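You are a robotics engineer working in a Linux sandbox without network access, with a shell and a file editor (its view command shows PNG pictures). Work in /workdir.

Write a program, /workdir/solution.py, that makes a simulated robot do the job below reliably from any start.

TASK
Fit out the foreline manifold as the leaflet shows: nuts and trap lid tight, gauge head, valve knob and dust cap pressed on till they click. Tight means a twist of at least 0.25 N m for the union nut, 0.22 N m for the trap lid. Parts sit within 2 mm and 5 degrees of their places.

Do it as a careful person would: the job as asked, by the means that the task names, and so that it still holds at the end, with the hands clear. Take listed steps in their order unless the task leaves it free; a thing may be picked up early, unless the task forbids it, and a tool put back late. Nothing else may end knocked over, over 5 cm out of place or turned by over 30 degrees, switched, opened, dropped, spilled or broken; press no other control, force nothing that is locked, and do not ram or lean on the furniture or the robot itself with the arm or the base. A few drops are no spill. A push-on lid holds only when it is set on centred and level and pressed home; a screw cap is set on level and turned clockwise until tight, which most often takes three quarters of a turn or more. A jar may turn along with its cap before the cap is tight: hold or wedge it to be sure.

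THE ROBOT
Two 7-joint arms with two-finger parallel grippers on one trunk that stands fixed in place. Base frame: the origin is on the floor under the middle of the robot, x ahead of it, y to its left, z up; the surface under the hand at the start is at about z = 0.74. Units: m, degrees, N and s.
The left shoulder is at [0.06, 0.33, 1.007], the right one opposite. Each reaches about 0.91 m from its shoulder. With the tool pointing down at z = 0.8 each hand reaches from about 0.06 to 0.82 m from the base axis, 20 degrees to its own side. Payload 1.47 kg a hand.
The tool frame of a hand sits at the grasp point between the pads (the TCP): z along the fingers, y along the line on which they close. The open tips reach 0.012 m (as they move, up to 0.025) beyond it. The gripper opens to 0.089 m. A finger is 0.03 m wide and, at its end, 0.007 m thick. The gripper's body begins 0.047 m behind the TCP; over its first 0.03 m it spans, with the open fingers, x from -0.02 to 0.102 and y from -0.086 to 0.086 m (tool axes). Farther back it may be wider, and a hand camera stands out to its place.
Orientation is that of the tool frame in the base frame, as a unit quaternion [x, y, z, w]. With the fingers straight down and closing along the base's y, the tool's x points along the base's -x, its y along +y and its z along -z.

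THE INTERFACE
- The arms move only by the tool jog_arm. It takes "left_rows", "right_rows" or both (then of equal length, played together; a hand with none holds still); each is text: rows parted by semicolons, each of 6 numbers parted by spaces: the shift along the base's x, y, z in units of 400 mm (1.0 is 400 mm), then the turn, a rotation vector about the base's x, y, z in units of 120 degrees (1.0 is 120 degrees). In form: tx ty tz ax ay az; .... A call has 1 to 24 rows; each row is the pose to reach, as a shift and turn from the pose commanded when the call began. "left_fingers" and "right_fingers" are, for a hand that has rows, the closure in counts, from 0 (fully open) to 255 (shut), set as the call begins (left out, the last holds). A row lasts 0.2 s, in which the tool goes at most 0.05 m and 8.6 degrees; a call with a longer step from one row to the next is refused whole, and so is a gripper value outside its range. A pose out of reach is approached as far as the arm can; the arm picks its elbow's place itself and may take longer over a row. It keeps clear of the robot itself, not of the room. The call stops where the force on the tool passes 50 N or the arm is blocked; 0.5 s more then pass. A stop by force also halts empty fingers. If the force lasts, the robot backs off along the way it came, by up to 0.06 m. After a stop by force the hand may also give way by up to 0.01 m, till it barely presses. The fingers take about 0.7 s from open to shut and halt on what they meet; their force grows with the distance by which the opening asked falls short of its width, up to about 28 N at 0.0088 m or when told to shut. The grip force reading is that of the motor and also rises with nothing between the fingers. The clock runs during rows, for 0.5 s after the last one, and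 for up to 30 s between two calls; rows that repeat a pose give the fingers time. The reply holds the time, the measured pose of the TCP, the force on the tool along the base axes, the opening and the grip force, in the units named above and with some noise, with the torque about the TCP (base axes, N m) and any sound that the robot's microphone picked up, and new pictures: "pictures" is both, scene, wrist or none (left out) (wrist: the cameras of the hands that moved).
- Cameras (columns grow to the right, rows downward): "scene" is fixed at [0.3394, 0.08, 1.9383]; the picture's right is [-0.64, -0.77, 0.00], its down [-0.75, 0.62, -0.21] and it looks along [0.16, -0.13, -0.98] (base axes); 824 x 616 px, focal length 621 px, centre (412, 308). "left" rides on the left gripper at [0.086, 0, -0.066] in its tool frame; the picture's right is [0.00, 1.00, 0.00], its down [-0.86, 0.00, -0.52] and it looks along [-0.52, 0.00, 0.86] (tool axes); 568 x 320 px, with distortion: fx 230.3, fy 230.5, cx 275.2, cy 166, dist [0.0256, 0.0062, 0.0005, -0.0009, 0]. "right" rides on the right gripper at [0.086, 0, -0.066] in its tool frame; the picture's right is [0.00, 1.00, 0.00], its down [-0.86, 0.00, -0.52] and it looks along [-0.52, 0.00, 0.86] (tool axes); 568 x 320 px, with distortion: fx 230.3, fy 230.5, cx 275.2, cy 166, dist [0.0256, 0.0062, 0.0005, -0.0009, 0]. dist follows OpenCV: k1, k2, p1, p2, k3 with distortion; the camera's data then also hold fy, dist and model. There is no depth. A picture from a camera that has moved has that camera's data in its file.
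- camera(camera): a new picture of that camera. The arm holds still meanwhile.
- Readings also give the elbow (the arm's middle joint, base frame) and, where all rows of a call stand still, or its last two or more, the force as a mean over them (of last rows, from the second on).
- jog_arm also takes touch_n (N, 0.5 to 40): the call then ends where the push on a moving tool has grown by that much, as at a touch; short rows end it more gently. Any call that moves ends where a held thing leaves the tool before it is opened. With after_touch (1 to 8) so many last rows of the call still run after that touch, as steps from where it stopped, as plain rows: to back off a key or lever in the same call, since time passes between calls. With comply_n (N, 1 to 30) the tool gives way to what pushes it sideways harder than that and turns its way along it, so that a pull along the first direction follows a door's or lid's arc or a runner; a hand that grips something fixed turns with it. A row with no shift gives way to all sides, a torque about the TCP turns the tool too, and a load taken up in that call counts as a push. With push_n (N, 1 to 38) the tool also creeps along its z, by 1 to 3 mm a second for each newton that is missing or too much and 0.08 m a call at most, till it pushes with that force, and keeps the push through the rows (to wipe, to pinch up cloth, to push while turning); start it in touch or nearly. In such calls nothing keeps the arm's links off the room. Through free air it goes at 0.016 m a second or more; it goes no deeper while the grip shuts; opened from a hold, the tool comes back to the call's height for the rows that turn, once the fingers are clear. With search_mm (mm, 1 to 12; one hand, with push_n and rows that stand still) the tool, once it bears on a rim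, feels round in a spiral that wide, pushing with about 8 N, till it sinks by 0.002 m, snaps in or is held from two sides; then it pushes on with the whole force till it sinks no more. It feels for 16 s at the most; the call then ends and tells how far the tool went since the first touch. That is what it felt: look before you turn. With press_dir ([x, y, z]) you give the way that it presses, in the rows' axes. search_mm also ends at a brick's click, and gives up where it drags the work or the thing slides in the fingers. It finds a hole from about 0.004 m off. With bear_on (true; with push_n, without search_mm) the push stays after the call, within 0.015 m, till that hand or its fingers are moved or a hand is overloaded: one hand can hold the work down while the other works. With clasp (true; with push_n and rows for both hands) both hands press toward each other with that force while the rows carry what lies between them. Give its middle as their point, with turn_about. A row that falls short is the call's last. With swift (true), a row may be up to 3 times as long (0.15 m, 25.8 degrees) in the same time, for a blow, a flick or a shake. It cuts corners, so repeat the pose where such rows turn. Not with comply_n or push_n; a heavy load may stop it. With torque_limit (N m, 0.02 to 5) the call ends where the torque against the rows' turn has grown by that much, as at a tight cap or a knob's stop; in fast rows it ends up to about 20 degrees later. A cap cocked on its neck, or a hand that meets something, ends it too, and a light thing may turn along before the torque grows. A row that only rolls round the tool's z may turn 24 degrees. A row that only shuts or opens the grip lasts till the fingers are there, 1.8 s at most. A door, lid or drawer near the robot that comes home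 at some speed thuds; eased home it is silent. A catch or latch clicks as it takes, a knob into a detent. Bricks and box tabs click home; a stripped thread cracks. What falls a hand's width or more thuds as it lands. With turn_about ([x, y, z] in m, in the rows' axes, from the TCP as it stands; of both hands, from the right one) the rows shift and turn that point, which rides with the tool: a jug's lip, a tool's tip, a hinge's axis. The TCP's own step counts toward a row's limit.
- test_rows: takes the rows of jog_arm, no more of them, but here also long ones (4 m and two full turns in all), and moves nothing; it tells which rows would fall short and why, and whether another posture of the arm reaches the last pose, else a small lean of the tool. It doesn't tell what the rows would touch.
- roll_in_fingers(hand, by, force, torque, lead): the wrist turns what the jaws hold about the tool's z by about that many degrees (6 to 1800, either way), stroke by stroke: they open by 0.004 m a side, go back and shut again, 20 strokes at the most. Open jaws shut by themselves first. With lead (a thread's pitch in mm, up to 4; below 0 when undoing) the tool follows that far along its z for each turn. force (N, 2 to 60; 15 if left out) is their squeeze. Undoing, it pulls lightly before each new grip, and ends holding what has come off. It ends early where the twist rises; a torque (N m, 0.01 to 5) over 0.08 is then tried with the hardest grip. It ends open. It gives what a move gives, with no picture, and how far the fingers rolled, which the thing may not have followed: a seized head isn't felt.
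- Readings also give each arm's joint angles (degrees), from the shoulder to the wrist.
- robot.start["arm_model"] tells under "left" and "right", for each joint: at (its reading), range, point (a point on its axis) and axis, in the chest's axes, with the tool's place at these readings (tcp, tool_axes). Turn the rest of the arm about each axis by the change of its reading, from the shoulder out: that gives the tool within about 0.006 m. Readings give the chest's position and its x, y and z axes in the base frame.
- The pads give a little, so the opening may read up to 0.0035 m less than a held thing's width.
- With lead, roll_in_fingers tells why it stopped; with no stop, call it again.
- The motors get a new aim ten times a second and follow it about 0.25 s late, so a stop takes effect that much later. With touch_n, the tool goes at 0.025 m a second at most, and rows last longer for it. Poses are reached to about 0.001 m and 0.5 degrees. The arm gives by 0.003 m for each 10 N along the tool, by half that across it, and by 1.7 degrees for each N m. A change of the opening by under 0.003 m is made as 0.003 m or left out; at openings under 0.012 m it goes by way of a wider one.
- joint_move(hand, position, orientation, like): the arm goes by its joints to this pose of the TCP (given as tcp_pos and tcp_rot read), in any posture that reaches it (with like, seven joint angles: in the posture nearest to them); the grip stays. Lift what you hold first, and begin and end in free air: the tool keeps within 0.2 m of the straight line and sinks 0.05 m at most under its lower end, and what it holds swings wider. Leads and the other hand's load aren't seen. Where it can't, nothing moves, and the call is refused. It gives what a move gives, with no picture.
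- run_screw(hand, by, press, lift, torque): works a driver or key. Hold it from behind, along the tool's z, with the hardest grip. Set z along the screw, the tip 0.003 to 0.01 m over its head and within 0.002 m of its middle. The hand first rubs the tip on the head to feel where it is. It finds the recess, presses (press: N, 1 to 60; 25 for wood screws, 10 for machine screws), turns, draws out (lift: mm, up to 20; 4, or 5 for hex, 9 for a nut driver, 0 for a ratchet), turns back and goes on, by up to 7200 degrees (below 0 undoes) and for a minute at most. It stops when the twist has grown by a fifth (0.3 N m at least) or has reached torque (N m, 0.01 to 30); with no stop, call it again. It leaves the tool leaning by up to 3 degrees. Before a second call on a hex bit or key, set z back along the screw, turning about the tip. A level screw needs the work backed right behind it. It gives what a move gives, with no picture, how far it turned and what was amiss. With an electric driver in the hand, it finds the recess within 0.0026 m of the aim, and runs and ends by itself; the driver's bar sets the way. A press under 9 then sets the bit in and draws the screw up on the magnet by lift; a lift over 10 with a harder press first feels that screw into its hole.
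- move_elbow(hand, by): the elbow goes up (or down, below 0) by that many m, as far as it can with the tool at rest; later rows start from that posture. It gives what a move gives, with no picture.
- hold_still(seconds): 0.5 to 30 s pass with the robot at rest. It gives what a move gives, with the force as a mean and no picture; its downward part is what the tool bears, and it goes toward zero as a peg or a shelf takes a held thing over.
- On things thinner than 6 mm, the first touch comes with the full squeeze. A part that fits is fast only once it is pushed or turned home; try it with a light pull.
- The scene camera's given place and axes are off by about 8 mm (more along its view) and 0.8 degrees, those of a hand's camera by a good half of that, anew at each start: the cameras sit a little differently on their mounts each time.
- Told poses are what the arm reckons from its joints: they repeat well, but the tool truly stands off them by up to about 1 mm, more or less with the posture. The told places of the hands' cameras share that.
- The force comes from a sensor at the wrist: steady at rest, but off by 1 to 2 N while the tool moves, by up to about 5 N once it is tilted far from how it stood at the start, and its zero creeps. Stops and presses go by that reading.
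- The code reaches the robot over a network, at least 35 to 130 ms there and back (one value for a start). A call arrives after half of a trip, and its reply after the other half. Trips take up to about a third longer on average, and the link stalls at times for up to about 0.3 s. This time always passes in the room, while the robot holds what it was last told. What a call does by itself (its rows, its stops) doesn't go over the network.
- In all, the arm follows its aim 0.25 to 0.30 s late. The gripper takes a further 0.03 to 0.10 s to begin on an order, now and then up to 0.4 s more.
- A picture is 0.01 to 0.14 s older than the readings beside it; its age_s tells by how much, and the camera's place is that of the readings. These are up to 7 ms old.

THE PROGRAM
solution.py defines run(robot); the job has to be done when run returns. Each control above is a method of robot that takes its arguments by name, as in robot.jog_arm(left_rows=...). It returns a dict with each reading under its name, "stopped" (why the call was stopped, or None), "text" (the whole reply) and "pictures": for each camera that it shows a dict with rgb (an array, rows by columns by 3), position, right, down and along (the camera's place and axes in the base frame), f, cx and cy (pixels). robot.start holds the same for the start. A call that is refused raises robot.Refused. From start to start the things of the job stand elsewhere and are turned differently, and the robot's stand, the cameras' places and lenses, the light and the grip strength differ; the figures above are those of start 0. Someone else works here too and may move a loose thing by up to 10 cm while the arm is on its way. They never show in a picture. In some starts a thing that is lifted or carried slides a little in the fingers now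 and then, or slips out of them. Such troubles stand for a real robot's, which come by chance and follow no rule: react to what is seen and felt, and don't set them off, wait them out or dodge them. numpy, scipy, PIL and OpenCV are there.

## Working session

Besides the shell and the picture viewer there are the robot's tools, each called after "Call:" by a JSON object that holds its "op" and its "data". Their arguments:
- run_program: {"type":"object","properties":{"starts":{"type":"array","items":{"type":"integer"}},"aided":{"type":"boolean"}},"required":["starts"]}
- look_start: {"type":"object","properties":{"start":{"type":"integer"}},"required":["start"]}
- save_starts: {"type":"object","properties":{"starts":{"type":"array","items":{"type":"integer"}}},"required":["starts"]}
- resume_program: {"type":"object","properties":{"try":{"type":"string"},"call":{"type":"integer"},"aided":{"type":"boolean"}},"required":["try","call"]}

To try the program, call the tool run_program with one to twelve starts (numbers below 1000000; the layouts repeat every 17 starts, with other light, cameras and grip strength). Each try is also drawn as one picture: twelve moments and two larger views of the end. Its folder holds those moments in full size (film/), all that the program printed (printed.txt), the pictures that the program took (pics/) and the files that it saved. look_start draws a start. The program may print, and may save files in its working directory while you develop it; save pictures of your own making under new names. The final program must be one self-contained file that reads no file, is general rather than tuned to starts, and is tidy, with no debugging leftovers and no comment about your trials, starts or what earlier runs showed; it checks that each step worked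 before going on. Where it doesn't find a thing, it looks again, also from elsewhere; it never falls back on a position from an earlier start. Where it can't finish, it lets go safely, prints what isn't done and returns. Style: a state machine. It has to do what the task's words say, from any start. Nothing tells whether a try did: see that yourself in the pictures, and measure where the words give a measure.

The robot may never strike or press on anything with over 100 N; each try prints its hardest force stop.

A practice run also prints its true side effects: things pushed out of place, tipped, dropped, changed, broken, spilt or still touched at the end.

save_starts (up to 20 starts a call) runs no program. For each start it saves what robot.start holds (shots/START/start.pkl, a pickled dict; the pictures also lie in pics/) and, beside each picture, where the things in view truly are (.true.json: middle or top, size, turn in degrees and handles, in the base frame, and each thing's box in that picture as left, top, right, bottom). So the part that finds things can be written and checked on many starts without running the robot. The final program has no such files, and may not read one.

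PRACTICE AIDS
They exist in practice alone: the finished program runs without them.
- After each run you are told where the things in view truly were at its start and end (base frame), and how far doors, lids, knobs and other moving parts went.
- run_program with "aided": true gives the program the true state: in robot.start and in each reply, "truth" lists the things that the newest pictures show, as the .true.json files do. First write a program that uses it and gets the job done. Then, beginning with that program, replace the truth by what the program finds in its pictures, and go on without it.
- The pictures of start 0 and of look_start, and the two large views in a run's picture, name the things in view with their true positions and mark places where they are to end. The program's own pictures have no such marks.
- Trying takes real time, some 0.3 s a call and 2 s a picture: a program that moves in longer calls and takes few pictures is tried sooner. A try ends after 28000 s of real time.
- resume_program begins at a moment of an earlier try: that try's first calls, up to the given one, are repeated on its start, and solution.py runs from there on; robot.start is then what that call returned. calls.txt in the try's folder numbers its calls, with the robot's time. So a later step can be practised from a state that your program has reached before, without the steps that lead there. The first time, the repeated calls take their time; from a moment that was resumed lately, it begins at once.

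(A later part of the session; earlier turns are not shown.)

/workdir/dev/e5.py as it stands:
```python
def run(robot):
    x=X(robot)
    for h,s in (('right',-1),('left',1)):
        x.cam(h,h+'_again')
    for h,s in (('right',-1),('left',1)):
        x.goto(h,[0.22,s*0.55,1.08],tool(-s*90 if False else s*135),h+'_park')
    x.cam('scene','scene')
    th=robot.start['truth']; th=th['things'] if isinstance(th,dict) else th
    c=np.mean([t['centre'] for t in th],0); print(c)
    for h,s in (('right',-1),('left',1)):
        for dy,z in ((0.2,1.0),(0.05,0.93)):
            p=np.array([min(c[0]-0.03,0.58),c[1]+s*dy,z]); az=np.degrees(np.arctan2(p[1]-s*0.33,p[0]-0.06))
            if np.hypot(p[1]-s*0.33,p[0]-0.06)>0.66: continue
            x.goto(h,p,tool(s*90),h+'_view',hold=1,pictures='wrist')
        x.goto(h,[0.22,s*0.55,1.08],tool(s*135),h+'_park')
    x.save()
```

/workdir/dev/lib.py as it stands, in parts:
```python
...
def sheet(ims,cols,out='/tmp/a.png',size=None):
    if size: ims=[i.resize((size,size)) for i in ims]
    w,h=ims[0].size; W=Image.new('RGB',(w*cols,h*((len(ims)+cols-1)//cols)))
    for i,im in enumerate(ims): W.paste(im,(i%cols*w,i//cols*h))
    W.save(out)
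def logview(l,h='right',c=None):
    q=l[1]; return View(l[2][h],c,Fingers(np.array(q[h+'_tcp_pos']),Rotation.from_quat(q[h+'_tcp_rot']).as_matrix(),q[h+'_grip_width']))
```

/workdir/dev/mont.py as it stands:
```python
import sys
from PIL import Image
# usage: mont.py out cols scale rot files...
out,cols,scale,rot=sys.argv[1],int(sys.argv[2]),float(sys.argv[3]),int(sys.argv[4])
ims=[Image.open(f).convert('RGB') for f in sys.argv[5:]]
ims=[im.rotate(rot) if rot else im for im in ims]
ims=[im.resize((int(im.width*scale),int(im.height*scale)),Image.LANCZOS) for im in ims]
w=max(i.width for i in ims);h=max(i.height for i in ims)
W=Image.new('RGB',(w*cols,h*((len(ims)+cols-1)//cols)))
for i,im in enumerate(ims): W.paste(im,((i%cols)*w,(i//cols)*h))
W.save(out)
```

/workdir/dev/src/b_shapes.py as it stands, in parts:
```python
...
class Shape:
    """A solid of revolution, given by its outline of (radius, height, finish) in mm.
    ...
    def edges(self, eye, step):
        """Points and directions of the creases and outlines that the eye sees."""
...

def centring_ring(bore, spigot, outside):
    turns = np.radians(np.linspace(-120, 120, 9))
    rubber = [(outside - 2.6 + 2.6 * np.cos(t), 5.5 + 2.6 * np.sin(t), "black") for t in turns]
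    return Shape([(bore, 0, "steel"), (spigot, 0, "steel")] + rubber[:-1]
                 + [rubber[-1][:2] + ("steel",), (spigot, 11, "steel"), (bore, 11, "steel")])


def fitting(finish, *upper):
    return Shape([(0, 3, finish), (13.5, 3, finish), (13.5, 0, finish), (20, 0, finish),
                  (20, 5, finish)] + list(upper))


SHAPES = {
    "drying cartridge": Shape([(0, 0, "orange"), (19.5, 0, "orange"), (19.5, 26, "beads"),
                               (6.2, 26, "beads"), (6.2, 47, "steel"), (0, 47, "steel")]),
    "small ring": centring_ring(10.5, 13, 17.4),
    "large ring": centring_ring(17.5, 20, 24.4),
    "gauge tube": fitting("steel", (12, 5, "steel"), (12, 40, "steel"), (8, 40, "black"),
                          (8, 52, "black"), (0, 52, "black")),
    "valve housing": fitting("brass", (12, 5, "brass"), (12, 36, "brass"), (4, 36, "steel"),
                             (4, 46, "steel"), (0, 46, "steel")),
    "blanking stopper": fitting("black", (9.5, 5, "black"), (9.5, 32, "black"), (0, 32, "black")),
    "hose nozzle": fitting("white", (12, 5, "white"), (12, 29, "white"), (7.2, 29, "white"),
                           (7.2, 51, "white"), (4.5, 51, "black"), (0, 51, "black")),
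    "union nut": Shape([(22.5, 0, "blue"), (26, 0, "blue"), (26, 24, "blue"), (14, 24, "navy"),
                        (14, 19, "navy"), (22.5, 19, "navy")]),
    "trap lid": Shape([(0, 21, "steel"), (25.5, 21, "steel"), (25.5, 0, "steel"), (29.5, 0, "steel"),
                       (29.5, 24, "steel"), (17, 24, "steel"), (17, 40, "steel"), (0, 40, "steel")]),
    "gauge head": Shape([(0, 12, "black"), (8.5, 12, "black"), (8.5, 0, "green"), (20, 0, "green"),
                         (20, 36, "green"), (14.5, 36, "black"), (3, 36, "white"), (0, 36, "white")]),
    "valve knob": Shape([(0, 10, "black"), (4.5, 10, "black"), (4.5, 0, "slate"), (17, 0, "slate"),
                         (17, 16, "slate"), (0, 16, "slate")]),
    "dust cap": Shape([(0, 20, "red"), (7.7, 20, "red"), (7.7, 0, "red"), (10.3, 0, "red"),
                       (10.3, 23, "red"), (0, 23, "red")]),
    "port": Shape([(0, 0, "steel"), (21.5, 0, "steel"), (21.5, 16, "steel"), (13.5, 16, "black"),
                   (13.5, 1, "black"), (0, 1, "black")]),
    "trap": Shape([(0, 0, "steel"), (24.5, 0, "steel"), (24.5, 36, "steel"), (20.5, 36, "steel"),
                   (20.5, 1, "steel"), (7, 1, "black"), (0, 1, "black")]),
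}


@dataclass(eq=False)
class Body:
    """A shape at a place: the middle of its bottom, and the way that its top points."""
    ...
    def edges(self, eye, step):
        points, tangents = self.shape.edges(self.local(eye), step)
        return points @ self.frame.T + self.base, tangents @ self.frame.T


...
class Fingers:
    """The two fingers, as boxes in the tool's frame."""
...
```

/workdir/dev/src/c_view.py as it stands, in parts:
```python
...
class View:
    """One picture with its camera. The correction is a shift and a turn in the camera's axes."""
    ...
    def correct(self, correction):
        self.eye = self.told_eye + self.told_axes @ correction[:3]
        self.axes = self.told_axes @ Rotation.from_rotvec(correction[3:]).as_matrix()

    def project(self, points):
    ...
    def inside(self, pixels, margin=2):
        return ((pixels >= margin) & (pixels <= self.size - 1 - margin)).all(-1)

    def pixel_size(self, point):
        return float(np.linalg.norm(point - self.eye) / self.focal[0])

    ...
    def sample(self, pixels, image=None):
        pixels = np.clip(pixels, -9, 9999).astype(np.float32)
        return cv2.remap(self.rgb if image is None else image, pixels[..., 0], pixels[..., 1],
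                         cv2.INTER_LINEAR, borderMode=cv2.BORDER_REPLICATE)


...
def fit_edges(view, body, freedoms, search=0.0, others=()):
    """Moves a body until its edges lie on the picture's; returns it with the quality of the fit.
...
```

Call:
{"op": "run_program", "data": {"starts": [17,1,14,3], "aided": true}}

```text
start 17: the program ran to its end; ended at 22 s after 11 calls; force stops 0; side effects: none; picture: runs/010_start17/film.png
truly, at the start (base frame, m): small centring ring middle [0.511, 0.255, 0.745], turned -144.0 degrees; gauge tube middle [0.76, -0.162, 0.766], turned -23.0 degrees; small centring ring middle [0.766, -0.029, 0.745], turned 54.0 degrees; valve housing middle [0.574, -0.007, 0.763], turned -149.0 degrees; small centring ring middle [0.49, -0.319, 0.745], turned 146.0 degrees; blanking stopper middle [0.873, -0.435, 0.756], turned 163.0 degrees; small centring ring middle [0.812, 0.136, 0.745], turned 20.0 degrees; hose nozzle middle [0.786, -0.273, 0.765], turned 32.0 degrees; drying cartridge middle [0.756, 0.213, 0.763], turned 0.0 degrees; large centring ring middle [0.67, 0.24, 0.745], turned 176.0 degrees; union nut middle [0.681, 0.109, 0.752], turned -176.0 degrees; union nut middle [0.506, 0.125, 0.752], turned -63.0 degrees; union nut middle [0.501, -0.065, 0.752], turned -96.0 degrees; union nut middle [0.6, 0.121, 0.752], turned 167.0 degrees; gauge head middle [0.51, -0.249, 0.758], turned 42.0 degrees; valve knob middle [0.696, -0.409, 0.748], turned 164.0 degrees
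truly, at the end (base frame, m): small centring ring middle [0.511, 0.255, 0.745], turned -144.0 degrees; gauge tube middle [0.76, -0.162, 0.766], turned -23.0 degrees; small centring ring middle [0.766, -0.029, 0.745], turned 54.0 degrees; valve housing middle [0.574, -0.007, 0.763], turned -149.0 degrees; small centring ring middle [0.49, -0.319, 0.745], turned 146.0 degrees; blanking stopper middle [0.873, -0.435, 0.756], turned 163.0 degrees; small centring ring middle [0.812, 0.136, 0.745], turned 20.0 degrees; hose nozzle middle [0.786, -0.273, 0.765], turned 32.0 degrees; drying cartridge middle [0.756, 0.213, 0.763], turned 0.0 degrees; large centring ring middle [0.67, 0.24, 0.745], turned 176.0 degrees; union nut middle [0.681, 0.109, 0.752], turned -176.0 degrees; union nut middle [0.506, 0.125, 0.752], turned -63.0 degrees; union nut middle [0.501, -0.065, 0.752], turned -96.0 degrees; union nut middle [0.6, 0.121, 0.752], turned 167.0 degrees; gauge head middle [0.51, -0.249, 0.758], turned 42.0 degrees; valve knob middle [0.696, -0.409, 0.748], turned 164.0 degrees
4, -25.0, 47.2, 115.9, 18.1, 81.9, 162.1] None ['taken']
left_again t 0.0 [0.4419, 0.1378, 1.0483] [0.0, 1.0, 0.0, 0.0] F [0.0, 0.0, 0.0] T [0.0, 0.0, 0.0] w 0.0888 0.1 J [48.2, -10.7, -19.5, 114.3, -3.6, 75.8, -150.2] None ['taken']
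right_park t 2.7 [0.2196, -0.5504, 1.0799] [-0.383, 0.924, 0.0, 0.001] F [0.5, 0.2, 0.3] T [-0.04, 0.08, 0.0] w 0.0888 0.1 J [-52.1, -40.3, -1.4, 132.8, -0.8, 87.5, 81.9] None []
left_park t 5.8 [0.2246, 0.5416, 1.078] [0.374, 0.927, 0.0, 0.001] F [-0.1, 0.0, -0.2] T [0.0, 0.0, 0.0] w 0.0888 0.0 J [89.6, -103.1, -17.4, 119.9, -47.4, 156.6, -175.3] None ["left hand out of reach, approached as far as the arm can: row 12 (row 12: the arm would meet the robot's body; short by 0.01 m and 1.0 degrees)"]
scene t 5.8 [0.2201, -0.5499, 1.0799] [-0.382, 0.924, -0.001, -0.001] F [0.0, -0.1, 0.0] T [0.01, 0.0, 0.0] w 0.0888 0.1 J [-52.1, -40.4, -1.2, 132.9, -0.9, 87.4, 82.1] None ['taken']
[ 0.65575   -0.0468125  0.75325  ]
right_view t 9.4 [0.58, -0.2467, 0.9998] [0.707, -0.707, -0.002, 0.001] F [0.1, 0.1, 0.2] T [-0.01, 0.01, -0.01] w 0.0888 0.1 J [-25.6, 12.5, 38.5, 99.1, -8.0, 71.5, 104.8] None []
right_view t 11.3 [0.5801, -0.0967, 0.9306] [-0.707, 0.707, -0.001, 0.002] F [-0.1, -0.5, 0.0] T [0.07, -0.02, 0.0] w 0.0888 0.1 J [-9.7, 25.9, 40.9, 95.7, -18.4, 65.1, 126.1] None []
right_park t 15.9 [0.2206, -0.5503, 1.08] [-0.383, 0.924, 0.002, -0.002] F [-0.1, -0.2, 0.1] T [0.02, -0.01, 0.0] w 0.0888 0.0 J [-46.3, -40.1, -5.0, 132.5, -3.3, 87.8, 85.1] None []
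left_view t 18.3 [0.4299, 0.3168, 1.0333] [0.577, 0.817, -0.002, 0.001] F [-0.3, -0.2, 0.2] T [0.02, -0.04, -0.01] w 0.0888 0.1 J [142.5, -108.4, -24.7, 115.8, -76.7, 155.9, -175.2] None ["left hand out of reach, approached as far as the arm can: row 9 (row 9: the arm would meet the robot's body; short by 0.036 m and 3.0 degrees)"]
left_view t 19.2 [0.4299, 0.3167, 1.0334] [0.576, 0.817, -0.002, 0.001] F [-0.2, -0.3, 0.1] T [0.05, -0.03, 0.0] w 0.0888 0.0 J [142.5, -108.3, -24.7, 115.9, -76.7, 155.8, -175.2] None ["left hand out of reach, approached as far as the arm can: row 1 (row 1: the arm would meet the robot's body; short by 0.035 m and 2.0 degrees)"]
left_park t 21.6 [0.2358, 0.5316, 1.0755] [0.403, 0.915, 0.002, 0.001] F [-0.3, -0.1, 0.0] T [0.02, -0.04, 0.0] w 0.0888 0.1 J [92.8, -103.6, -17.4, 120.6, -47.6, 156.7, -175.6] None ["left hand out of reach, approached as far as the arm can: row 8 (row 8: the arm would meet the robot's body; short by 0.025 m and 2.0 degrees)"]

start 1: the program ran to its end; ended at 22 s after 11 calls; force stops 0; side effects: none; picture: runs/010_start1/film.png
truly, at the start (base frame, m): small centring ring middle [0.38, 0.049, 0.745], turned -70.0 degrees; gauge tube middle [0.429, -0.098, 0.766], turned -109.0 degrees; small centring ring middle [0.661, 0.209, 0.745], turned 48.0 degrees; valve housing middle [0.547, -0.291, 0.763], turned 36.0 degrees; small centring ring middle [0.67, 0.039, 0.745], turned 127.0 degrees; blanking stopper middle [0.671, -0.102, 0.756], turned -172.0 degrees; small centring ring middle [0.493, 0.09, 0.745], turned 104.0 degrees; hose nozzle middle [0.432, -0.259, 0.765], turned -135.0 degrees; drying cartridge middle [0.405, 0.357, 0.763], turned 16.0 degrees; large centring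 ring middle [0.494, 0.351, 0.745], turned 124.0 degrees; union nut middle [0.436, 0.249, 0.752], turned -119.0 degrees; union nut middle [0.752, 0.382, 0.752], turned -123.0 degrees; union nut middle [0.477, 0.161, 0.752], turned -146.0 degrees; union nut middle [0.339, -0.044, 0.752], turned 50.0 degrees; gauge head middle [0.461, 0.007, 0.758], turned 116.0 degrees; valve knob middle [0.374, -0.171, 0.748], turned -133.0 degrees
truly, at the end (base frame, m): small centring ring middle [0.38, 0.049, 0.745], turned -70.0 degrees; gauge tube middle [0.429, -0.098, 0.766], turned -109.0 degrees; small centring ring middle [0.661, 0.209, 0.745], turned 48.0 degrees; valve housing middle [0.547, -0.291, 0.763], turned 36.0 degrees; small centring ring middle [0.67, 0.039, 0.745], turned 127.0 degrees; blanking stopper middle [0.671, -0.102, 0.756], turned -172.0 degrees; small centring ring middle [0.493, 0.09, 0.745], turned 104.0 degrees; hose nozzle middle [0.432, -0.259, 0.765], turned -135.0 degrees; drying cartridge middle [0.405, 0.357, 0.763], turned 16.0 degrees; large centring ring middle [0.494, 0.351, 0.745], turned 124.0 degrees; union nut middle [0.436, 0.249, 0.752], turned -119.0 degrees; union nut middle [0.752, 0.382, 0.752], turned -123.0 degrees; union nut middle [0.477, 0.161, 0.752], turned -146.0 degrees; union nut middle [0.339, -0.044, 0.752], turned 50.0 degrees; gauge head middle [0.461, 0.007, 0.758], turned 116.0 degrees; valve knob middle [0.374, -0.171, 0.748], turned -133.0 degrees
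28, 0.001, 0.004] F [0.1, 0.1, 0.2] T [-0.01, 0.02, -0.01] w 0.0887 0.0 J [89.8, -103.4, -17.3, 120.2, -48.1, 156.5, -175.4] None ["left hand out of reach, approached as far as the arm can: row 10 (row 10: the arm would meet the robot's body; short by 0.011 m and 1.0 degrees)"]
scene t 7.2 [0.2253, -0.5408, 1.0796] [-0.375, 0.927, 0.0, 0.0] F [0.0, -0.2, 0.5] T [0.03, 0.01, -0.01] w 0.0887 0.0 J [89.7, -102.7, -17.5, 119.7, -47.4, 156.6, -175.2] None ['taken']
[0.5013125 0.0580625 0.75325  ]
right_view t 10.8 [0.4268, -0.2147, 1.0135] [-0.655, 0.756, -0.001, -0.001] F [-0.2, 0.1, 0.4] T [-0.02, -0.03, -0.01] w 0.0887 0.1 J [158.2, -111.4, -25.9, 117.0, -82.4, 155.9, -175.2] None ["right hand out of reach, approached as far as the arm can: row 10 (row 10: the arm would meet the robot's body; short by 0.006 m and 1.0 degrees)"]
right_view t 12.5 [0.4278, -0.2117, 1.0123] [-0.655, 0.756, -0.001, -0.001] F [-0.1, 0.2, 0.0] T [-0.04, -0.02, -0.02] w 0.0887 0.1 J [158.4, -111.3, -26.3, 116.8, -82.8, 155.6, -175.3] None ["right hand out of reach, approached as far as the arm can: row 1 (row 1: the arm would meet the robot's body; short by 0.033 m and 1.0 degrees)"]
right_park t 15.3 [0.2497, -0.5018, 1.0711] [-0.427, 0.904, 0.001, 0.002] F [-0.1, 0.1, 0.2] T [-0.02, -0.02, -0.01] w 0.0887 0.1 J [117.1, -107.4, -7.4, 118.4, -34.0, 166.8, -144.5] None ["right hand out of reach, approached as far as the arm can: row 10 (row 10: the arm would meet the robot's body; short by 0.021 m and 2.0 degrees)"]
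left_view t 18.2 [0.383, 0.3603, 1.0274] [0.599, 0.801, -0.001, -0.001] F [0.1, 0.2, 0.0] T [-0.03, 0.01, 0.0] w 0.0887 0.0 J [133.6, -110.8, -23.2, 122.5, -66.0, 156.3, -175.4] None ["left hand out of reach, approached as far as the arm can: row 7 (row 7: the arm would meet the robot's body; short by 0.021 m and 3.0 degrees)"]
left_view t 20.1 [0.4038, 0.3002, 1.0047] [0.626, 0.78, -0.001, -0.001] F [0.1, 0.1, 0.0] T [-0.02, 0.02, 0.0] w 0.0887 0.0 J [143.3, -114.3, -25.3, 123.5, -73.6, 156.1, -175.4] None ["left hand out of reach, approached as far as the arm can: row 2 (row 2: the arm would meet the robot's body; short by 0.004 m and 0.0 degrees)"]
left_park t 22.4 [0.2314, 0.5351, 1.0751] [0.399, 0.917, 0.0, 0.001] F [0.0, -0.1, 0.0] T [0.03, 0.0, 0.01] w 0.0887 0.0 J [92.4, -103.9, -17.0, 120.4, -47.2, 157.2, -175.3] None ["left hand out of reach, approached as far as the arm can: row 8 (row 8: the arm would meet the robot's body; short by 0.02 m and 2.0 degrees)"]

start 14: the program ran to its end; ended at 15 s after 9 calls; force stops 0; side effects: none; picture: runs/010_start14/film.png
truly, at the start (base frame, m): small centring ring middle [0.696, -0.095, 0.745], turned -123.0 degrees; gauge tube middle [0.492, -0.81, 0.766], turned 76.0 degrees; small centring ring middle [0.618, -0.092, 0.745], turned 94.0 degrees; valve housing middle [0.471, -0.697, 0.763], turned -129.0 degrees; small centring ring middle [0.47, -0.584, 0.745], turned 1.0 degrees; blanking stopper middle [0.542, -0.596, 0.756], turned -174.0 degrees; small centring ring middle [0.74, -0.327, 0.745], turned -102.0 degrees; hose nozzle middle [0.696, -0.428, 0.765], turned -149.0 degrees; drying cartridge middle [0.574, -0.291, 0.763], turned -158.0 degrees; large centring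 ring middle [0.462, -0.176, 0.745], turned -66.0 degrees; union nut middle [0.52, -0.076, 0.752], turned 166.0 degrees; union nut middle [0.51, -0.516, 0.752], turned 61.0 degrees; union nut middle [0.436, -0.387, 0.752], turned -143.0 degrees; union nut middle [0.551, -0.362, 0.752], turned 86.0 degrees; gauge head middle [0.427, -0.483, 0.758], turned 164.0 degrees; valve knob middle [0.726, -0.58, 0.748], turned 153.0 degrees
truly, at the end (base frame, m): small centring ring middle [0.696, -0.095, 0.745], turned -123.0 degrees; gauge tube middle [0.492, -0.81, 0.766], turned 76.0 degrees; small centring ring middle [0.618, -0.092, 0.745], turned 94.0 degrees; valve housing middle [0.471, -0.697, 0.763], turned -129.0 degrees; small centring ring middle [0.47, -0.584, 0.745], turned 1.0 degrees; blanking stopper middle [0.542, -0.596, 0.756], turned -174.0 degrees; small centring ring middle [0.74, -0.327, 0.745], turned -102.0 degrees; hose nozzle middle [0.696, -0.428, 0.765], turned -149.0 degrees; drying cartridge middle [0.574, -0.291, 0.763], turned -158.0 degrees; large centring ring middle [0.462, -0.176, 0.745], turned -66.0 degrees; union nut middle [0.52, -0.076, 0.752], turned 166.0 degrees; union nut middle [0.51, -0.516, 0.752], turned 61.0 degrees; union nut middle [0.436, -0.387, 0.752], turned -143.0 degrees; union nut middle [0.551, -0.362, 0.752], turned 86.0 degrees; gauge head middle [0.427, -0.483, 0.758], turned 164.0 degrees; valve knob middle [0.726, -0.58, 0.748], turned 153.0 degrees
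right_again t 0.0 [0.3798, -0.4937, 1.081] [0.0, 1.0, 0.0, 0.0] F [0.0, 0.0, 0.0] T [0.0, 0.0, 0.0] w 0.0888 0.1 J [-65.4, -27.5, 29.4, 120.4, 13.1, 84.0, 139.8] None ['taken']
left_again t 0.0 [0.4629, -0.0092, 1.0596] [0.0, 1.0, 0.001, 0.0] F [0.0, 0.0, 0.0] T [0.0, 0.0, 0.0] w 0.0888 0.0 J [25.3, 9.9, 16.5, 90.0, -2.9, 80.5, -137.9] None ['taken']
right_park t 1.9 [0.2195, -0.5499, 1.0803] [-0.386, 0.923, 0.0, 0.003] F [-0.2, 0.1, 0.2] T [-0.02, -0.02, 0.0] w 0.0888 0.1 J [-57.1, -40.4, 1.8, 132.8, 1.5, 87.5, 78.8] None []
left_park t 6.5 [0.224, 0.5415, 1.0797] [0.376, 0.927, 0.0, -0.001] F [-0.2, -0.2, -0.2] T [0.02, -0.03, 0.0] w 0.0888 0.2 J [89.6, -102.7, -17.5, 119.6, -47.1, 156.7, -175.4] None ["left hand out of reach, approached as far as the arm can: row 16 (row 16: the arm would meet the robot's body; short by 0.009 m and 1.0 degrees)"]
scene t 6.5 [0.2198, -0.5499, 1.0801] [-0.384, 0.923, 0.001, 0.002] F [0.0, -0.1, 0.0] T [0.02, -0.01, 0.0] w 0.0888 0.0 J [-57.2, -40.4, 2.0, 132.8, 1.5, 87.5, 79.0] None ['taken']
[ 0.5581875 -0.40625    0.75325  ]
right_view t 9.3 [0.5286, -0.6061, 1.0] [-0.706, 0.708, -0.001, -0.002] F [0.0, -0.2, 0.3] T [0.04, -0.01, 0.0] w 0.0888 0.0 J [-42.0, 13.6, 13.2, 94.9, -3.5, 71.9, 62.1] None []
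right_view t 11.1 [0.5281, -0.4567, 0.9299] [0.708, -0.706, 0.001, -0.002] F [0.0, -0.1, 0.1] T [0.02, 0.0, 0.01] w 0.0888 0.0 J [-32.9, 5.2, 18.1, 117.5, -1.8, 57.5, 75.9] None []
right_park t 13.8 [0.2195, -0.5498, 1.0797] [-0.381, 0.925, 0.002, -0.001] F [-0.1, 0.0, 0.2] T [-0.01, -0.01, 0.0] w 0.0888 0.1 J [-55.1, -40.2, 0.8, 132.7, 0.5, 87.7, 80.6] None []
left_park t 15.3 [0.2239, 0.5416, 1.0798] [0.376, 0.927, 0.0, -0.001] F [-0.3, -0.1, 0.2] T [0.0, -0.05, 0.0] w 0.0888 0.1 J [89.6, -102.7, -17.5, 119.6, -47.1, 156.7, -175.4] None ["left hand out of reach, approached as far as the arm can: row 1 (row 1: the arm would meet the robot's body; short by 0.005 m and 0.0 degrees)"]

start 3: the program ran to its end; ended at 19 s after 11 calls; force stops 0; side effects: none; picture: runs/010_start3/film.png
truly, at the start (base frame, m): small centring ring middle [0.551, 0.142, 0.745], turned 135.0 degrees; gauge tube middle [0.617, -0.304, 0.766], turned 39.0 degrees; small centring ring middle [0.424, 0.377, 0.745], turned -42.0 degrees; valve housing middle [0.798, 0.127, 0.763], turned 81.0 degrees; small centring ring middle [0.575, 0.238, 0.745], turned -92.0 degrees; blanking stopper middle [0.429, -0.389, 0.756], turned -151.0 degrees; small centring ring middle [0.534, -0.155, 0.745], turned -178.0 degrees; hose nozzle middle [0.699, -0.107, 0.765], turned -45.0 degrees; drying cartridge middle [0.637, 0.3, 0.763], turned -137.0 degrees; large centring ring middle [0.707, -0.007, 0.745], turned -95.0 degrees; union nut middle [0.719, 0.368, 0.752], turned -54.0 degrees; union nut middle [0.464, 0.188, 0.752], turned 95.0 degrees; union nut middle [0.426, 0.076, 0.752], turned -94.0 degrees; union nut middle [0.488, -0.023, 0.752], turned -175.0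 degrees; gauge head middle [0.506, -0.217, 0.758], turned -173.0 degrees; valve knob middle [0.547, -0.366, 0.748], turned 127.0 degrees
truly, at the end (base frame, m): small centring ring middle [0.551, 0.142, 0.745], turned 135.0 degrees; gauge tube middle [0.617, -0.304, 0.766], turned 39.0 degrees; small centring ring middle [0.424, 0.377, 0.745], turned -42.0 degrees; valve housing middle [0.798, 0.127, 0.763], turned 81.0 degrees; small centring ring middle [0.575, 0.238, 0.745], turned -92.0 degrees; blanking stopper middle [0.429, -0.389, 0.756], turned -151.0 degrees; small centring ring middle [0.534, -0.155, 0.745], turned -178.0 degrees; hose nozzle middle [0.699, -0.107, 0.765], turned -45.0 degrees; drying cartridge middle [0.637, 0.3, 0.763], turned -137.0 degrees; large centring ring middle [0.707, -0.007, 0.745], turned -95.0 degrees; union nut middle [0.719, 0.368, 0.752], turned -54.0 degrees; union nut middle [0.464, 0.188, 0.752], turned 95.0 degrees; union nut middle [0.426, 0.076, 0.752], turned -94.0 degrees; union nut middle [0.488, -0.023, 0.752], turned -175.0 degrees; gauge head middle [0.506, -0.217, 0.758], turned -173.0 degrees; valve knob middle [0.547, -0.366, 0.748], turned 127.0 degrees
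, 1.0801] [0.375, 0.927, 0.001, 0.0] F [-0.4, -0.6, -0.6] T [0.11, -0.07, 0.0] w 0.0887 0.1 J [89.7, -102.7, -17.3, 119.6, -47.3, 156.8, -175.2] None ["left hand out of reach, approached as far as the arm can: row 9 (row 9: the arm would meet the robot's body; short by 0.009 m and 1.0 degrees)"]
scene t 5.8 [0.2233, -0.5409, 1.0794] [-0.375, 0.927, 0.002, -0.002] F [0.1, 0.4, 0.0] T [-0.07, 0.01, 0.01] w 0.0887 0.0 J [89.2, -102.7, -17.7, 119.7, -46.9, 156.4, -175.3] None ['taken']
[0.5700625 0.0155    0.75325  ]
right_view t 8.5 [0.418, -0.3216, 1.0305] [-0.591, 0.807, 0.0, 0.002] F [-0.3, 0.5, 0.1] T [-0.08, -0.06, -0.01] w 0.0887 0.1 J [141.1, -109.3, -24.4, 118.1, -74.1, 155.8, -175.4] None ["right hand out of reach, approached as far as the arm can: row 9 (row 9: the arm would meet the robot's body; short by 0.037 m and 4.0 degrees)"]
right_view t 9.4 [0.4204, -0.3158, 1.0282] [-0.594, 0.804, 0.0, 0.002] F [0.1, 0.2, 0.2] T [-0.04, 0.01, 0.0] w 0.0887 0.0 J [142.4, -109.7, -24.4, 118.1, -75.1, 156.1, -175.5] None ["right hand out of reach, approached as far as the arm can: row 1 (row 1: the arm would meet the robot's body; short by 0.03 m and 2.0 degrees)"]
right_park t 11.6 [0.2376, -0.53, 1.0759] [-0.403, 0.915, 0.0, 0.001] F [0.2, 0.3, 0.1] T [-0.04, 0.01, 0.0] w 0.0887 0.1 J [93.5, -103.6, -17.3, 120.4, -47.4, 156.7, -174.7] None ["right hand out of reach, approached as far as the arm can: row 8 (row 8: the arm would meet the robot's body; short by 0.028 m and 3.0 degrees)"]
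left_view t 14.5 [0.4039, 0.3566, 1.0343] [0.573, 0.819, -0.001, 0.003] F [-0.3, -0.3, -0.2] T [0.05, -0.05, 0.0] w 0.0887 0.1 J [135.5, -109.2, -23.3, 119.1, -70.6, 156.3, -175.3] None ["left hand out of reach, approached as far as the arm can: row 7 (row 7: the arm would meet the robot's body; short by 0.006 m and 1.0 degrees)"]
left_view t 16.2 [0.4091, 0.3451, 1.0308] [0.581, 0.814, -0.002, -0.001] F [-0.3, -0.3, -0.1] T [0.05, -0.05, 0.0] w 0.0887 0.0 J [137.6, -109.6, -23.8, 118.7, -71.8, 156.5, -175.4] None ["left hand out of reach, approached as far as the arm can: row 1 (row 1: the arm would meet the robot's body; short by 0.025 m and 1.0 degrees)"]
left_park t 19.2 [0.2336, 0.5362, 1.0762] [0.395, 0.919, 0.0, 0.0] F [0.1, -0.1, 0.2] T [0.03, 0.01, 0.0] w 0.0887 0.0 J [92.3, -103.5, -17.2, 120.0, -47.7, 157.1, -175.3] None ["left hand out of reach, approached as far as the arm can: row 8 (row 8: the arm would meet the robot's body; short by 0.019 m and 2.0 degrees)"]
```

```bash
ls -la --time-style=full-iso /workdir/runs/*/printed.txt
```

```text
-rw-r--r-- 1 agent agent 15391 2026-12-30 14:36:51.014201296 +0000 /workdir/runs/003_start8/printed.txt
-rw-r--r-- 1 agent agent  9872 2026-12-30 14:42:22.777336502 +0000 /workdir/runs/004_start8/printed.txt
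-rw-r--r-- 1 agent agent 25115 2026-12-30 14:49:31.083616510 +0000 /workdir/runs/005_start8/printed.txt
-rw-r--r-- 1 agent agent 28963 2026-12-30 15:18:30.623913075 +0000 /workdir/runs/006_start8/printed.txt
-rw-r--r-- 1 agent agent 20274 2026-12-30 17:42:35.766149348 +0000 /workdir/runs/007_start8/printed.txt
-rw-r--r-- 1 agent agent  3239 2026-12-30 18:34:49.088861474 +0000 /workdir/runs/010_start1/printed.txt
-rw-r--r-- 1 agent agent  1950 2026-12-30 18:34:42.156876316 +0000 /workdir/runs/010_start14/printed.txt
-rw-r--r-- 1 agent agent  2629 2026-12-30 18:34:48.777696191 +0000 /workdir/runs/010_start17/printed.txt
-rw-r--r-- 1 agent agent  3218 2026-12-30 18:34:45.935682288 +0000 /workdir/runs/010_start3/printed.txt
```

```bash
cd /workdir
ls runs/010_start17/pics; python dev/mont.py /tmp/a.png 3 1 0 runs/010_start17/pics/*_right.png runs/010_start17/pics/*_left.png;  python dev/mont.py /tmp/b.png 2 0.8 0 runs/010_start{17,14,1,3}/pics/00[1-9]_scene.png
```

```text
000_left.json
000_left.png
000_right.json
000_right.png
000_scene.json
000_scene.png
001_right.json
001_right.png
002_left.json
002_left.png
006_scene.json
006_scene.png
007_right.json
007_right.png
008_right.json
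008_right.png
011_left.json
011_left.png
013_left.json
013_left.png
```

View /tmp/a.png

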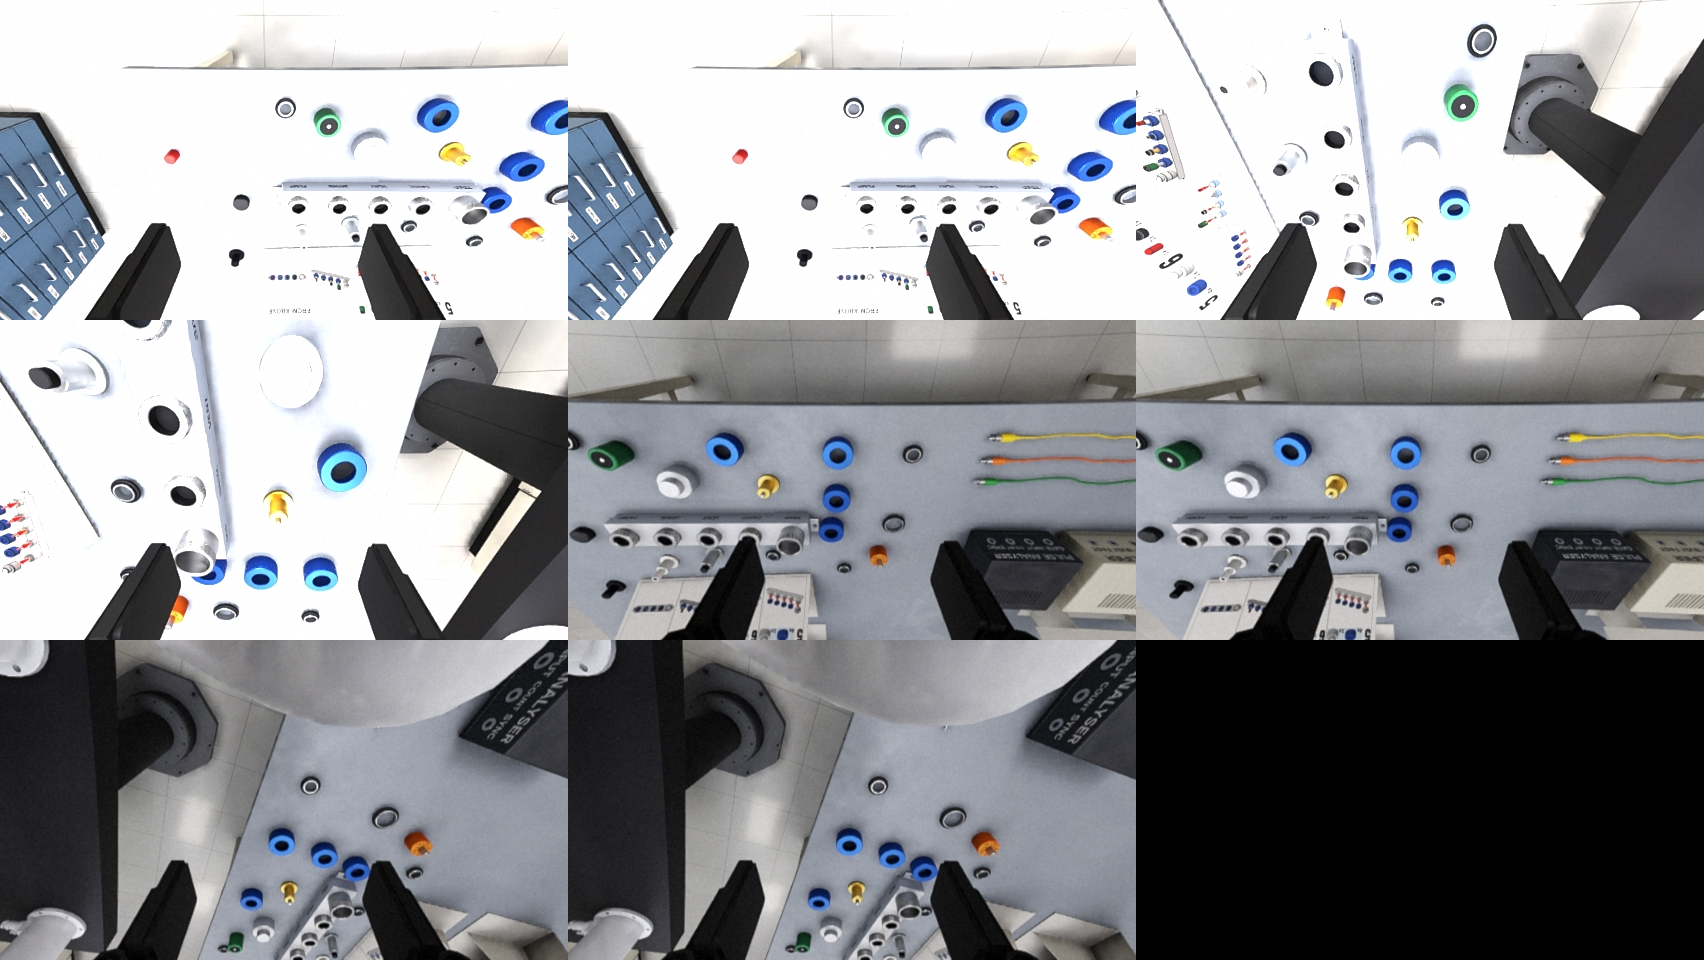

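View /tmp/b.png

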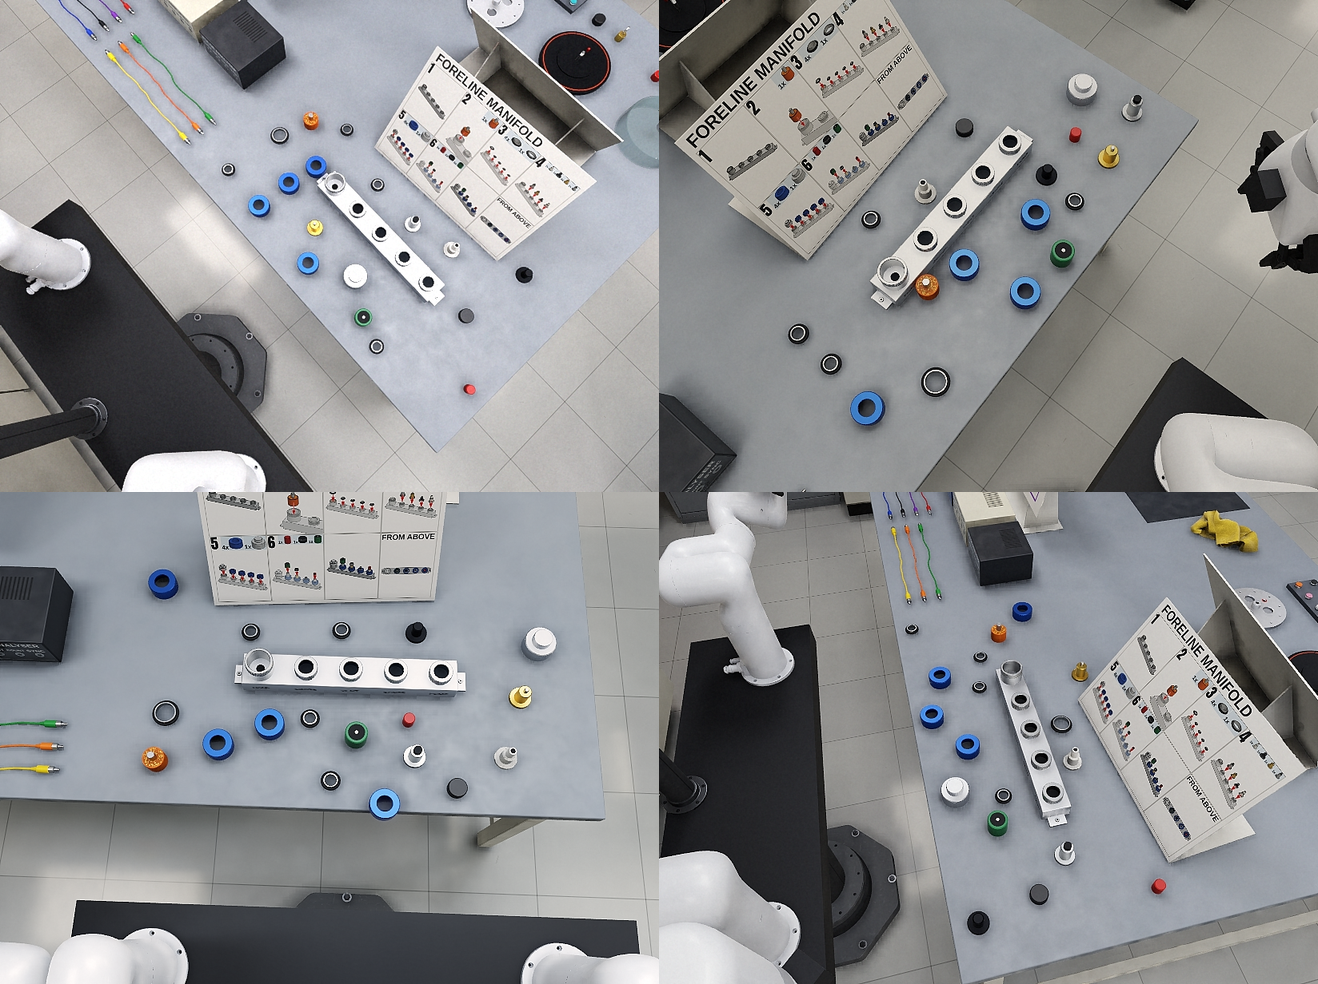

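```bash
cd /workdir/dev; python - <<'E'
import json
for t in json.load(open('../shots/0/pics/000_right.true.json'))['things'][:16]: print(t['name'],t['size'],t['centre'][2],t.get('box'))
E
python - <<'E'
from lib import *
L=pickle.load(open('../runs/004_start8/log.pkl','rb')); c=np.load('c8b.npy')
ims=[]
for l in L[18:]:
    v=logview(l,c=c); q=l[1]; p=np.array(q['right_tcp_pos']); p[2]=0.755
    u=v.project(p); h=int(0.04/v.pixel_size(p))
    ims.append(Image.fromarray(v.rgb.astype(np.uint8)).crop((u[0]-h,u[1]-h,u[0]+h,u[1]+h)).rotate(180).resize((220,220),Image.BICUBIC))
sheet(ims,8)
E
```

```text
small centring ring [0.035, 0.035, 0.011] 0.745 [536, 144, 564, 162]
gauge tube [0.04, 0.04, 0.052] 0.766 [289, 240, 307, 267]
small centring ring [0.035, 0.035, 0.011] 0.745 [347, 244, 362, 255]
valve housing [0.04, 0.04, 0.046] 0.763 [373, 172, 398, 197]
small centring ring [0.035, 0.035, 0.011] 0.745 [206, 131, 227, 150]
blanking stopper [0.04, 0.04, 0.032] 0.756 [185, 270, 198, 289]
small centring ring [0.035, 0.035, 0.011] 0.745 None
hose nozzle [0.04, 0.04, 0.051] 0.765 [243, 247, 259, 274]
drying cartridge [0.039, 0.039, 0.047] 0.763 [452, 240, 481, 266]
large centring ring [0.049, 0.049, 0.011] 0.745 [480, 212, 508, 230]
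union nut [0.052, 0.052, 0.024] 0.752 [415, 213, 446, 239]
union nut [0.052, 0.052, 0.024] 0.752 [452, 136, 497, 169]
union nut [0.052, 0.052, 0.024] 0.752 [346, 132, 381, 165]
union nut [0.052, 0.052, 0.024] 0.752 [432, 181, 469, 210]
gauge head [0.04, 0.04, 0.036] 0.758 [244, 140, 269, 170]
valve knob [0.034, 0.034, 0.016] 0.748 None
```

View /tmp/a.png

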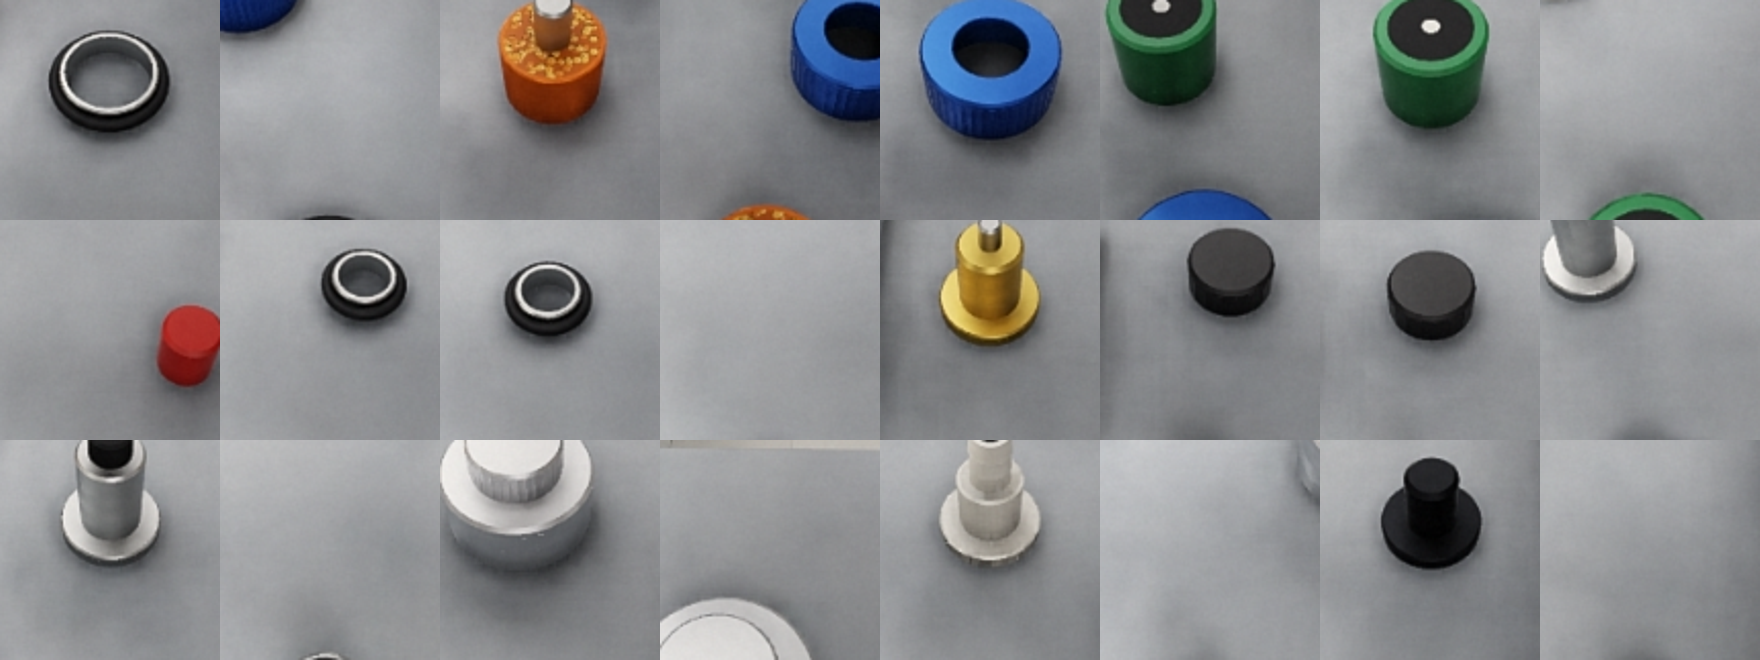

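```bash
cd /workdir/dev; python - <<'E'
import re
s=open('src/b_shapes.py').read()
a=s.index('def centring_ring'); b=s.index('@dataclass(eq=False)\nclass Body')
s=s[:a]+'''def centring_ring(bore, spigot, outside):
    turns = np.radians(np.linspace(-110, 110, 7))
    rubber = [(outside - 3 + 3 * np.cos(t), 5.5 + 3 * np.sin(t), "black") for t in turns]
    return Shape([(bore, 0, "steel"), (spigot, 0, "steel")] + rubber[:-1]
                 + [rubber[-1][:2] + ("steel",), (spigot, 10.6, "steel"), (bore, 10.6, "steel")])


def fitting(finish, *upper):
    return Shape([(0, 3, finish), (13.5, 3, finish), (13.5, 0, finish), (19.8, 0, finish),
                  (19.8, 5.5, finish)] + list(upper))


SHAPES = {
    "drying cartridge": Shape([(0, 0, "orange"), (19.3, 0, "orange"), (19.3, 28.5, "orange"),
                               (6.4, 28.5, "steel"), (6.4, 46.3, "steel"), (0, 46.3, "steel")]),
    "small ring": centring_ring(10.4, 12.8, 17.4),
    "large ring": centring_ring(17.2, 19.5, 24.2),
    "gauge tube": fitting("steel", (11.9, 5.5, "steel"), (11.9, 40.5, "steel"), (7.5, 40.5, "black"),
                          (7.5, 51.3, "black"), (0, 51.3, "black")),
    "valve housing": fitting("brass", (11.9, 5.5, "brass"), (11.9, 35.5, "brass"),
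                             (3.9, 35.5, "steel"), (3.9, 45.7, "steel"), (0, 45.7, "steel")),
    "blanking stopper": fitting("black", (9.8, 5.5, "black"), (9.8, 31, "black"), (0, 31, "black")),
    "hose nozzle": fitting("white", (11.9, 5.5, "white"), (11.9, 29, "white"), (6.7, 29, "white"),
                           (6.7, 51, "white"), (4.2, 51, "slate"), (0, 51, "slate")),
    "union nut": Shape([(22.5, 0, "blue"), (25.9, 0, "blue"), (25.9, 24, "blue"), (14, 24, "black"),
                        (14, 19, "black"), (22.5, 19, "black")]),
    "trap lid": Shape([(0, 21, "steel"), (25.5, 21, "steel"), (25.5, 0, "steel"), (28.8, 0, "steel"),
                       (28.8, 25.5, "steel"), (16.9, 25.5, "steel"), (16.9, 40.3, "steel"),
                       (0, 40.3, "steel")]),
    "gauge head": Shape([(0, 12, "black"), (8.5, 12, "black"), (8.5, 0, "green"), (19.6, 0, "green"),
                         (19.6, 36, "green"), (14.7, 36, "black"), (3.2, 36, "white"),
                         (0, 36, "white")]),
    "valve knob": Shape([(0, 10, "black"), (4.5, 10, "black"), (4.5, 0, "slate"), (17, 0, "slate"),
                         (17, 15, "slate"), (0, 15, "slate")]),
    "dust cap": Shape([(0, 20, "red"), (7.5, 20, "red"), (7.5, 0, "red"), (10.3, 0, "red"),
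                       (10.3, 22.6, "red"), (0, 22.6, "red")]),
    "port": Shape([(0, 0, "steel"), (21.3, 0, "steel"), (21.3, 14.5, "steel"), (13.4, 14.5, "black"),
                   (13.4, 1, "black"), (0, 1, "black")]),
    "trap": Shape([(0, 0, "steel"), (24.3, 0, "steel"), (24.3, 34, "steel"), (20.5, 34, "steel"),
                   (20.5, 1, "steel"), (0, 1, "steel")]),
}


'''+s[b:]
open('src/b_shapes.py','w').write(s)
E
cat >> lib.py <<'E'
NAMES={'small centring ring':'small ring','large centring ring':'large ring'}
def truth_bodies(things):
    return [Body(NAMES.get(t['name'],t['name']),np.array(list(t['centre'][:2])+[0.74])) for t in things if NAMES.get(t['name'],t['name']) in SHAPES]
def shot(s,cam):
    d=pickle.load(open(f'{_d}/../shots/{s}/start.pkl','rb')); th=json.load(open(f'{_d}/../shots/{s}/pics/000_{cam}.true.json'))['things']
    return d,th
E
cat > mkdata.py <<'E'
from lib import *
out={}
for s in range(51):
  for cam in ('scene','left','right'):
    d,th=shot(s,cam)
    f=None if cam=='scene' else Fingers(np.array(d[cam+'_tcp_pos']),Rotation.from_quat(d[cam+'_tcp_rot']).as_matrix(),d[cam+'_grip_width'])
    v=View(d['pictures'][cam],None,f); B=truth_bodies(th); obs=[]
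    for b,t in zip(B,th):
        if t.get('box') is None: continue
        p,_=b.edges(v.eye,0.003); uv=v.project(p); bx=np.r_[uv.min(0),uv.max(0)]; tb=np.array(t['box'],float)
        if abs((bx[2]-bx[0])-(tb[2]-tb[0]))<3 and abs((bx[3]-bx[1])-(tb[3]-tb[1]))<3 and v.inside(uv,3).all(): obs.append((b,p,tb))
    if len(obs)<4: continue
    sc=np.r_[[0.008]*3,[0.014]*3]*(1 if cam=='scene' else 0.55)
    def res(x):
        v.correct(x*sc); r=[]
        for b,p,tb in obs:
            uv=v.project(p); r+=list((uv.min(0)+uv.max(0))/2-(tb[:2]+tb[2:])/2)
        return np.r_[r,0.4*x]
    x=least_squares(res,np.zeros(6),loss='soft_l1',f_scale=0.7).x; v.correct(x*sc)
    ob=[]
    for b,p,tb in obs:
        b2,q=fit_edges(v,b,LEVEL*0.002)
        if q>0.3: ob.append((b,v.project(b2.middle)))
    def res2(x):
        v.correct(x*sc); return np.r_[np.concatenate([v.project(b.middle)-u for b,u in ob]),0.3*x]
    if len(ob)>=4: x=least_squares(res2,x,loss='soft_l1',f_scale=0.4).x; r=res2(x)[:-6].std()
    else: r=-1
    out[s,cam]=(x*sc,[B.index(o[0]) for o in obs],r)
print(len(out),np.percentile([o[2] for o in out.values()],[0,10,50,90,100]))
for c in ('scene','left','right'): print(c,np.std([o[0] for k,o in out.items() if k[1]==c],0))
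pickle.dump(out,open('corr.pkl','wb'))
E
time python mkdata.py
python - <<'E'
from lib import *
L=pickle.load(open('../runs/004_start8/log.pkl','rb')); c=np.load('c8b.npy')
ims=[]
for i in (0,1,2,5,8):
  v=logview(L[i],c=c)
  xs=np.arange(0.425+0.06,0.425-0.06,-0.0004); ys=np.arange(0.12,-0.38,-0.0004)
  P=np.stack(np.broadcast_arrays(xs[:,None],ys[None,:],0.775),-1); im=Image.fromarray(v.sample(v.project(P)).astype(np.uint8)); D=ImageDraw.Draw(im)
  for y in np.arange(0.11,-0.38,-0.01): D.line([(0.12-y)/0.0004,0,(0.12-y)/0.0004,8],fill='magenta'); 
  for y in np.arange(0.1,-0.38,-0.05): D.text([(0.12-y)/0.0004,10],'%.2f'%y,fill='magenta'); 
  for x in (-.026,.026): D.line([0,(0.06-x)/0.0004,1250,(0.06-x)/0.0004],fill='magenta')
  ims.append(im)
sheet(ims,1)
E
```

```text
152 [0.0859 0.1194 0.1649 0.2277 0.3184]
scene [0.004  0.005  0.0087 0.0071 0.0074 0.0082]
left [0.0026 0.003  0.005  0.0038 0.0039 0.0048]
right [0.0029 0.0024 0.0051 0.0049 0.0054 0.0059]
real	0m33.551s
user	0m33.463s
sys	0m0.178s
```

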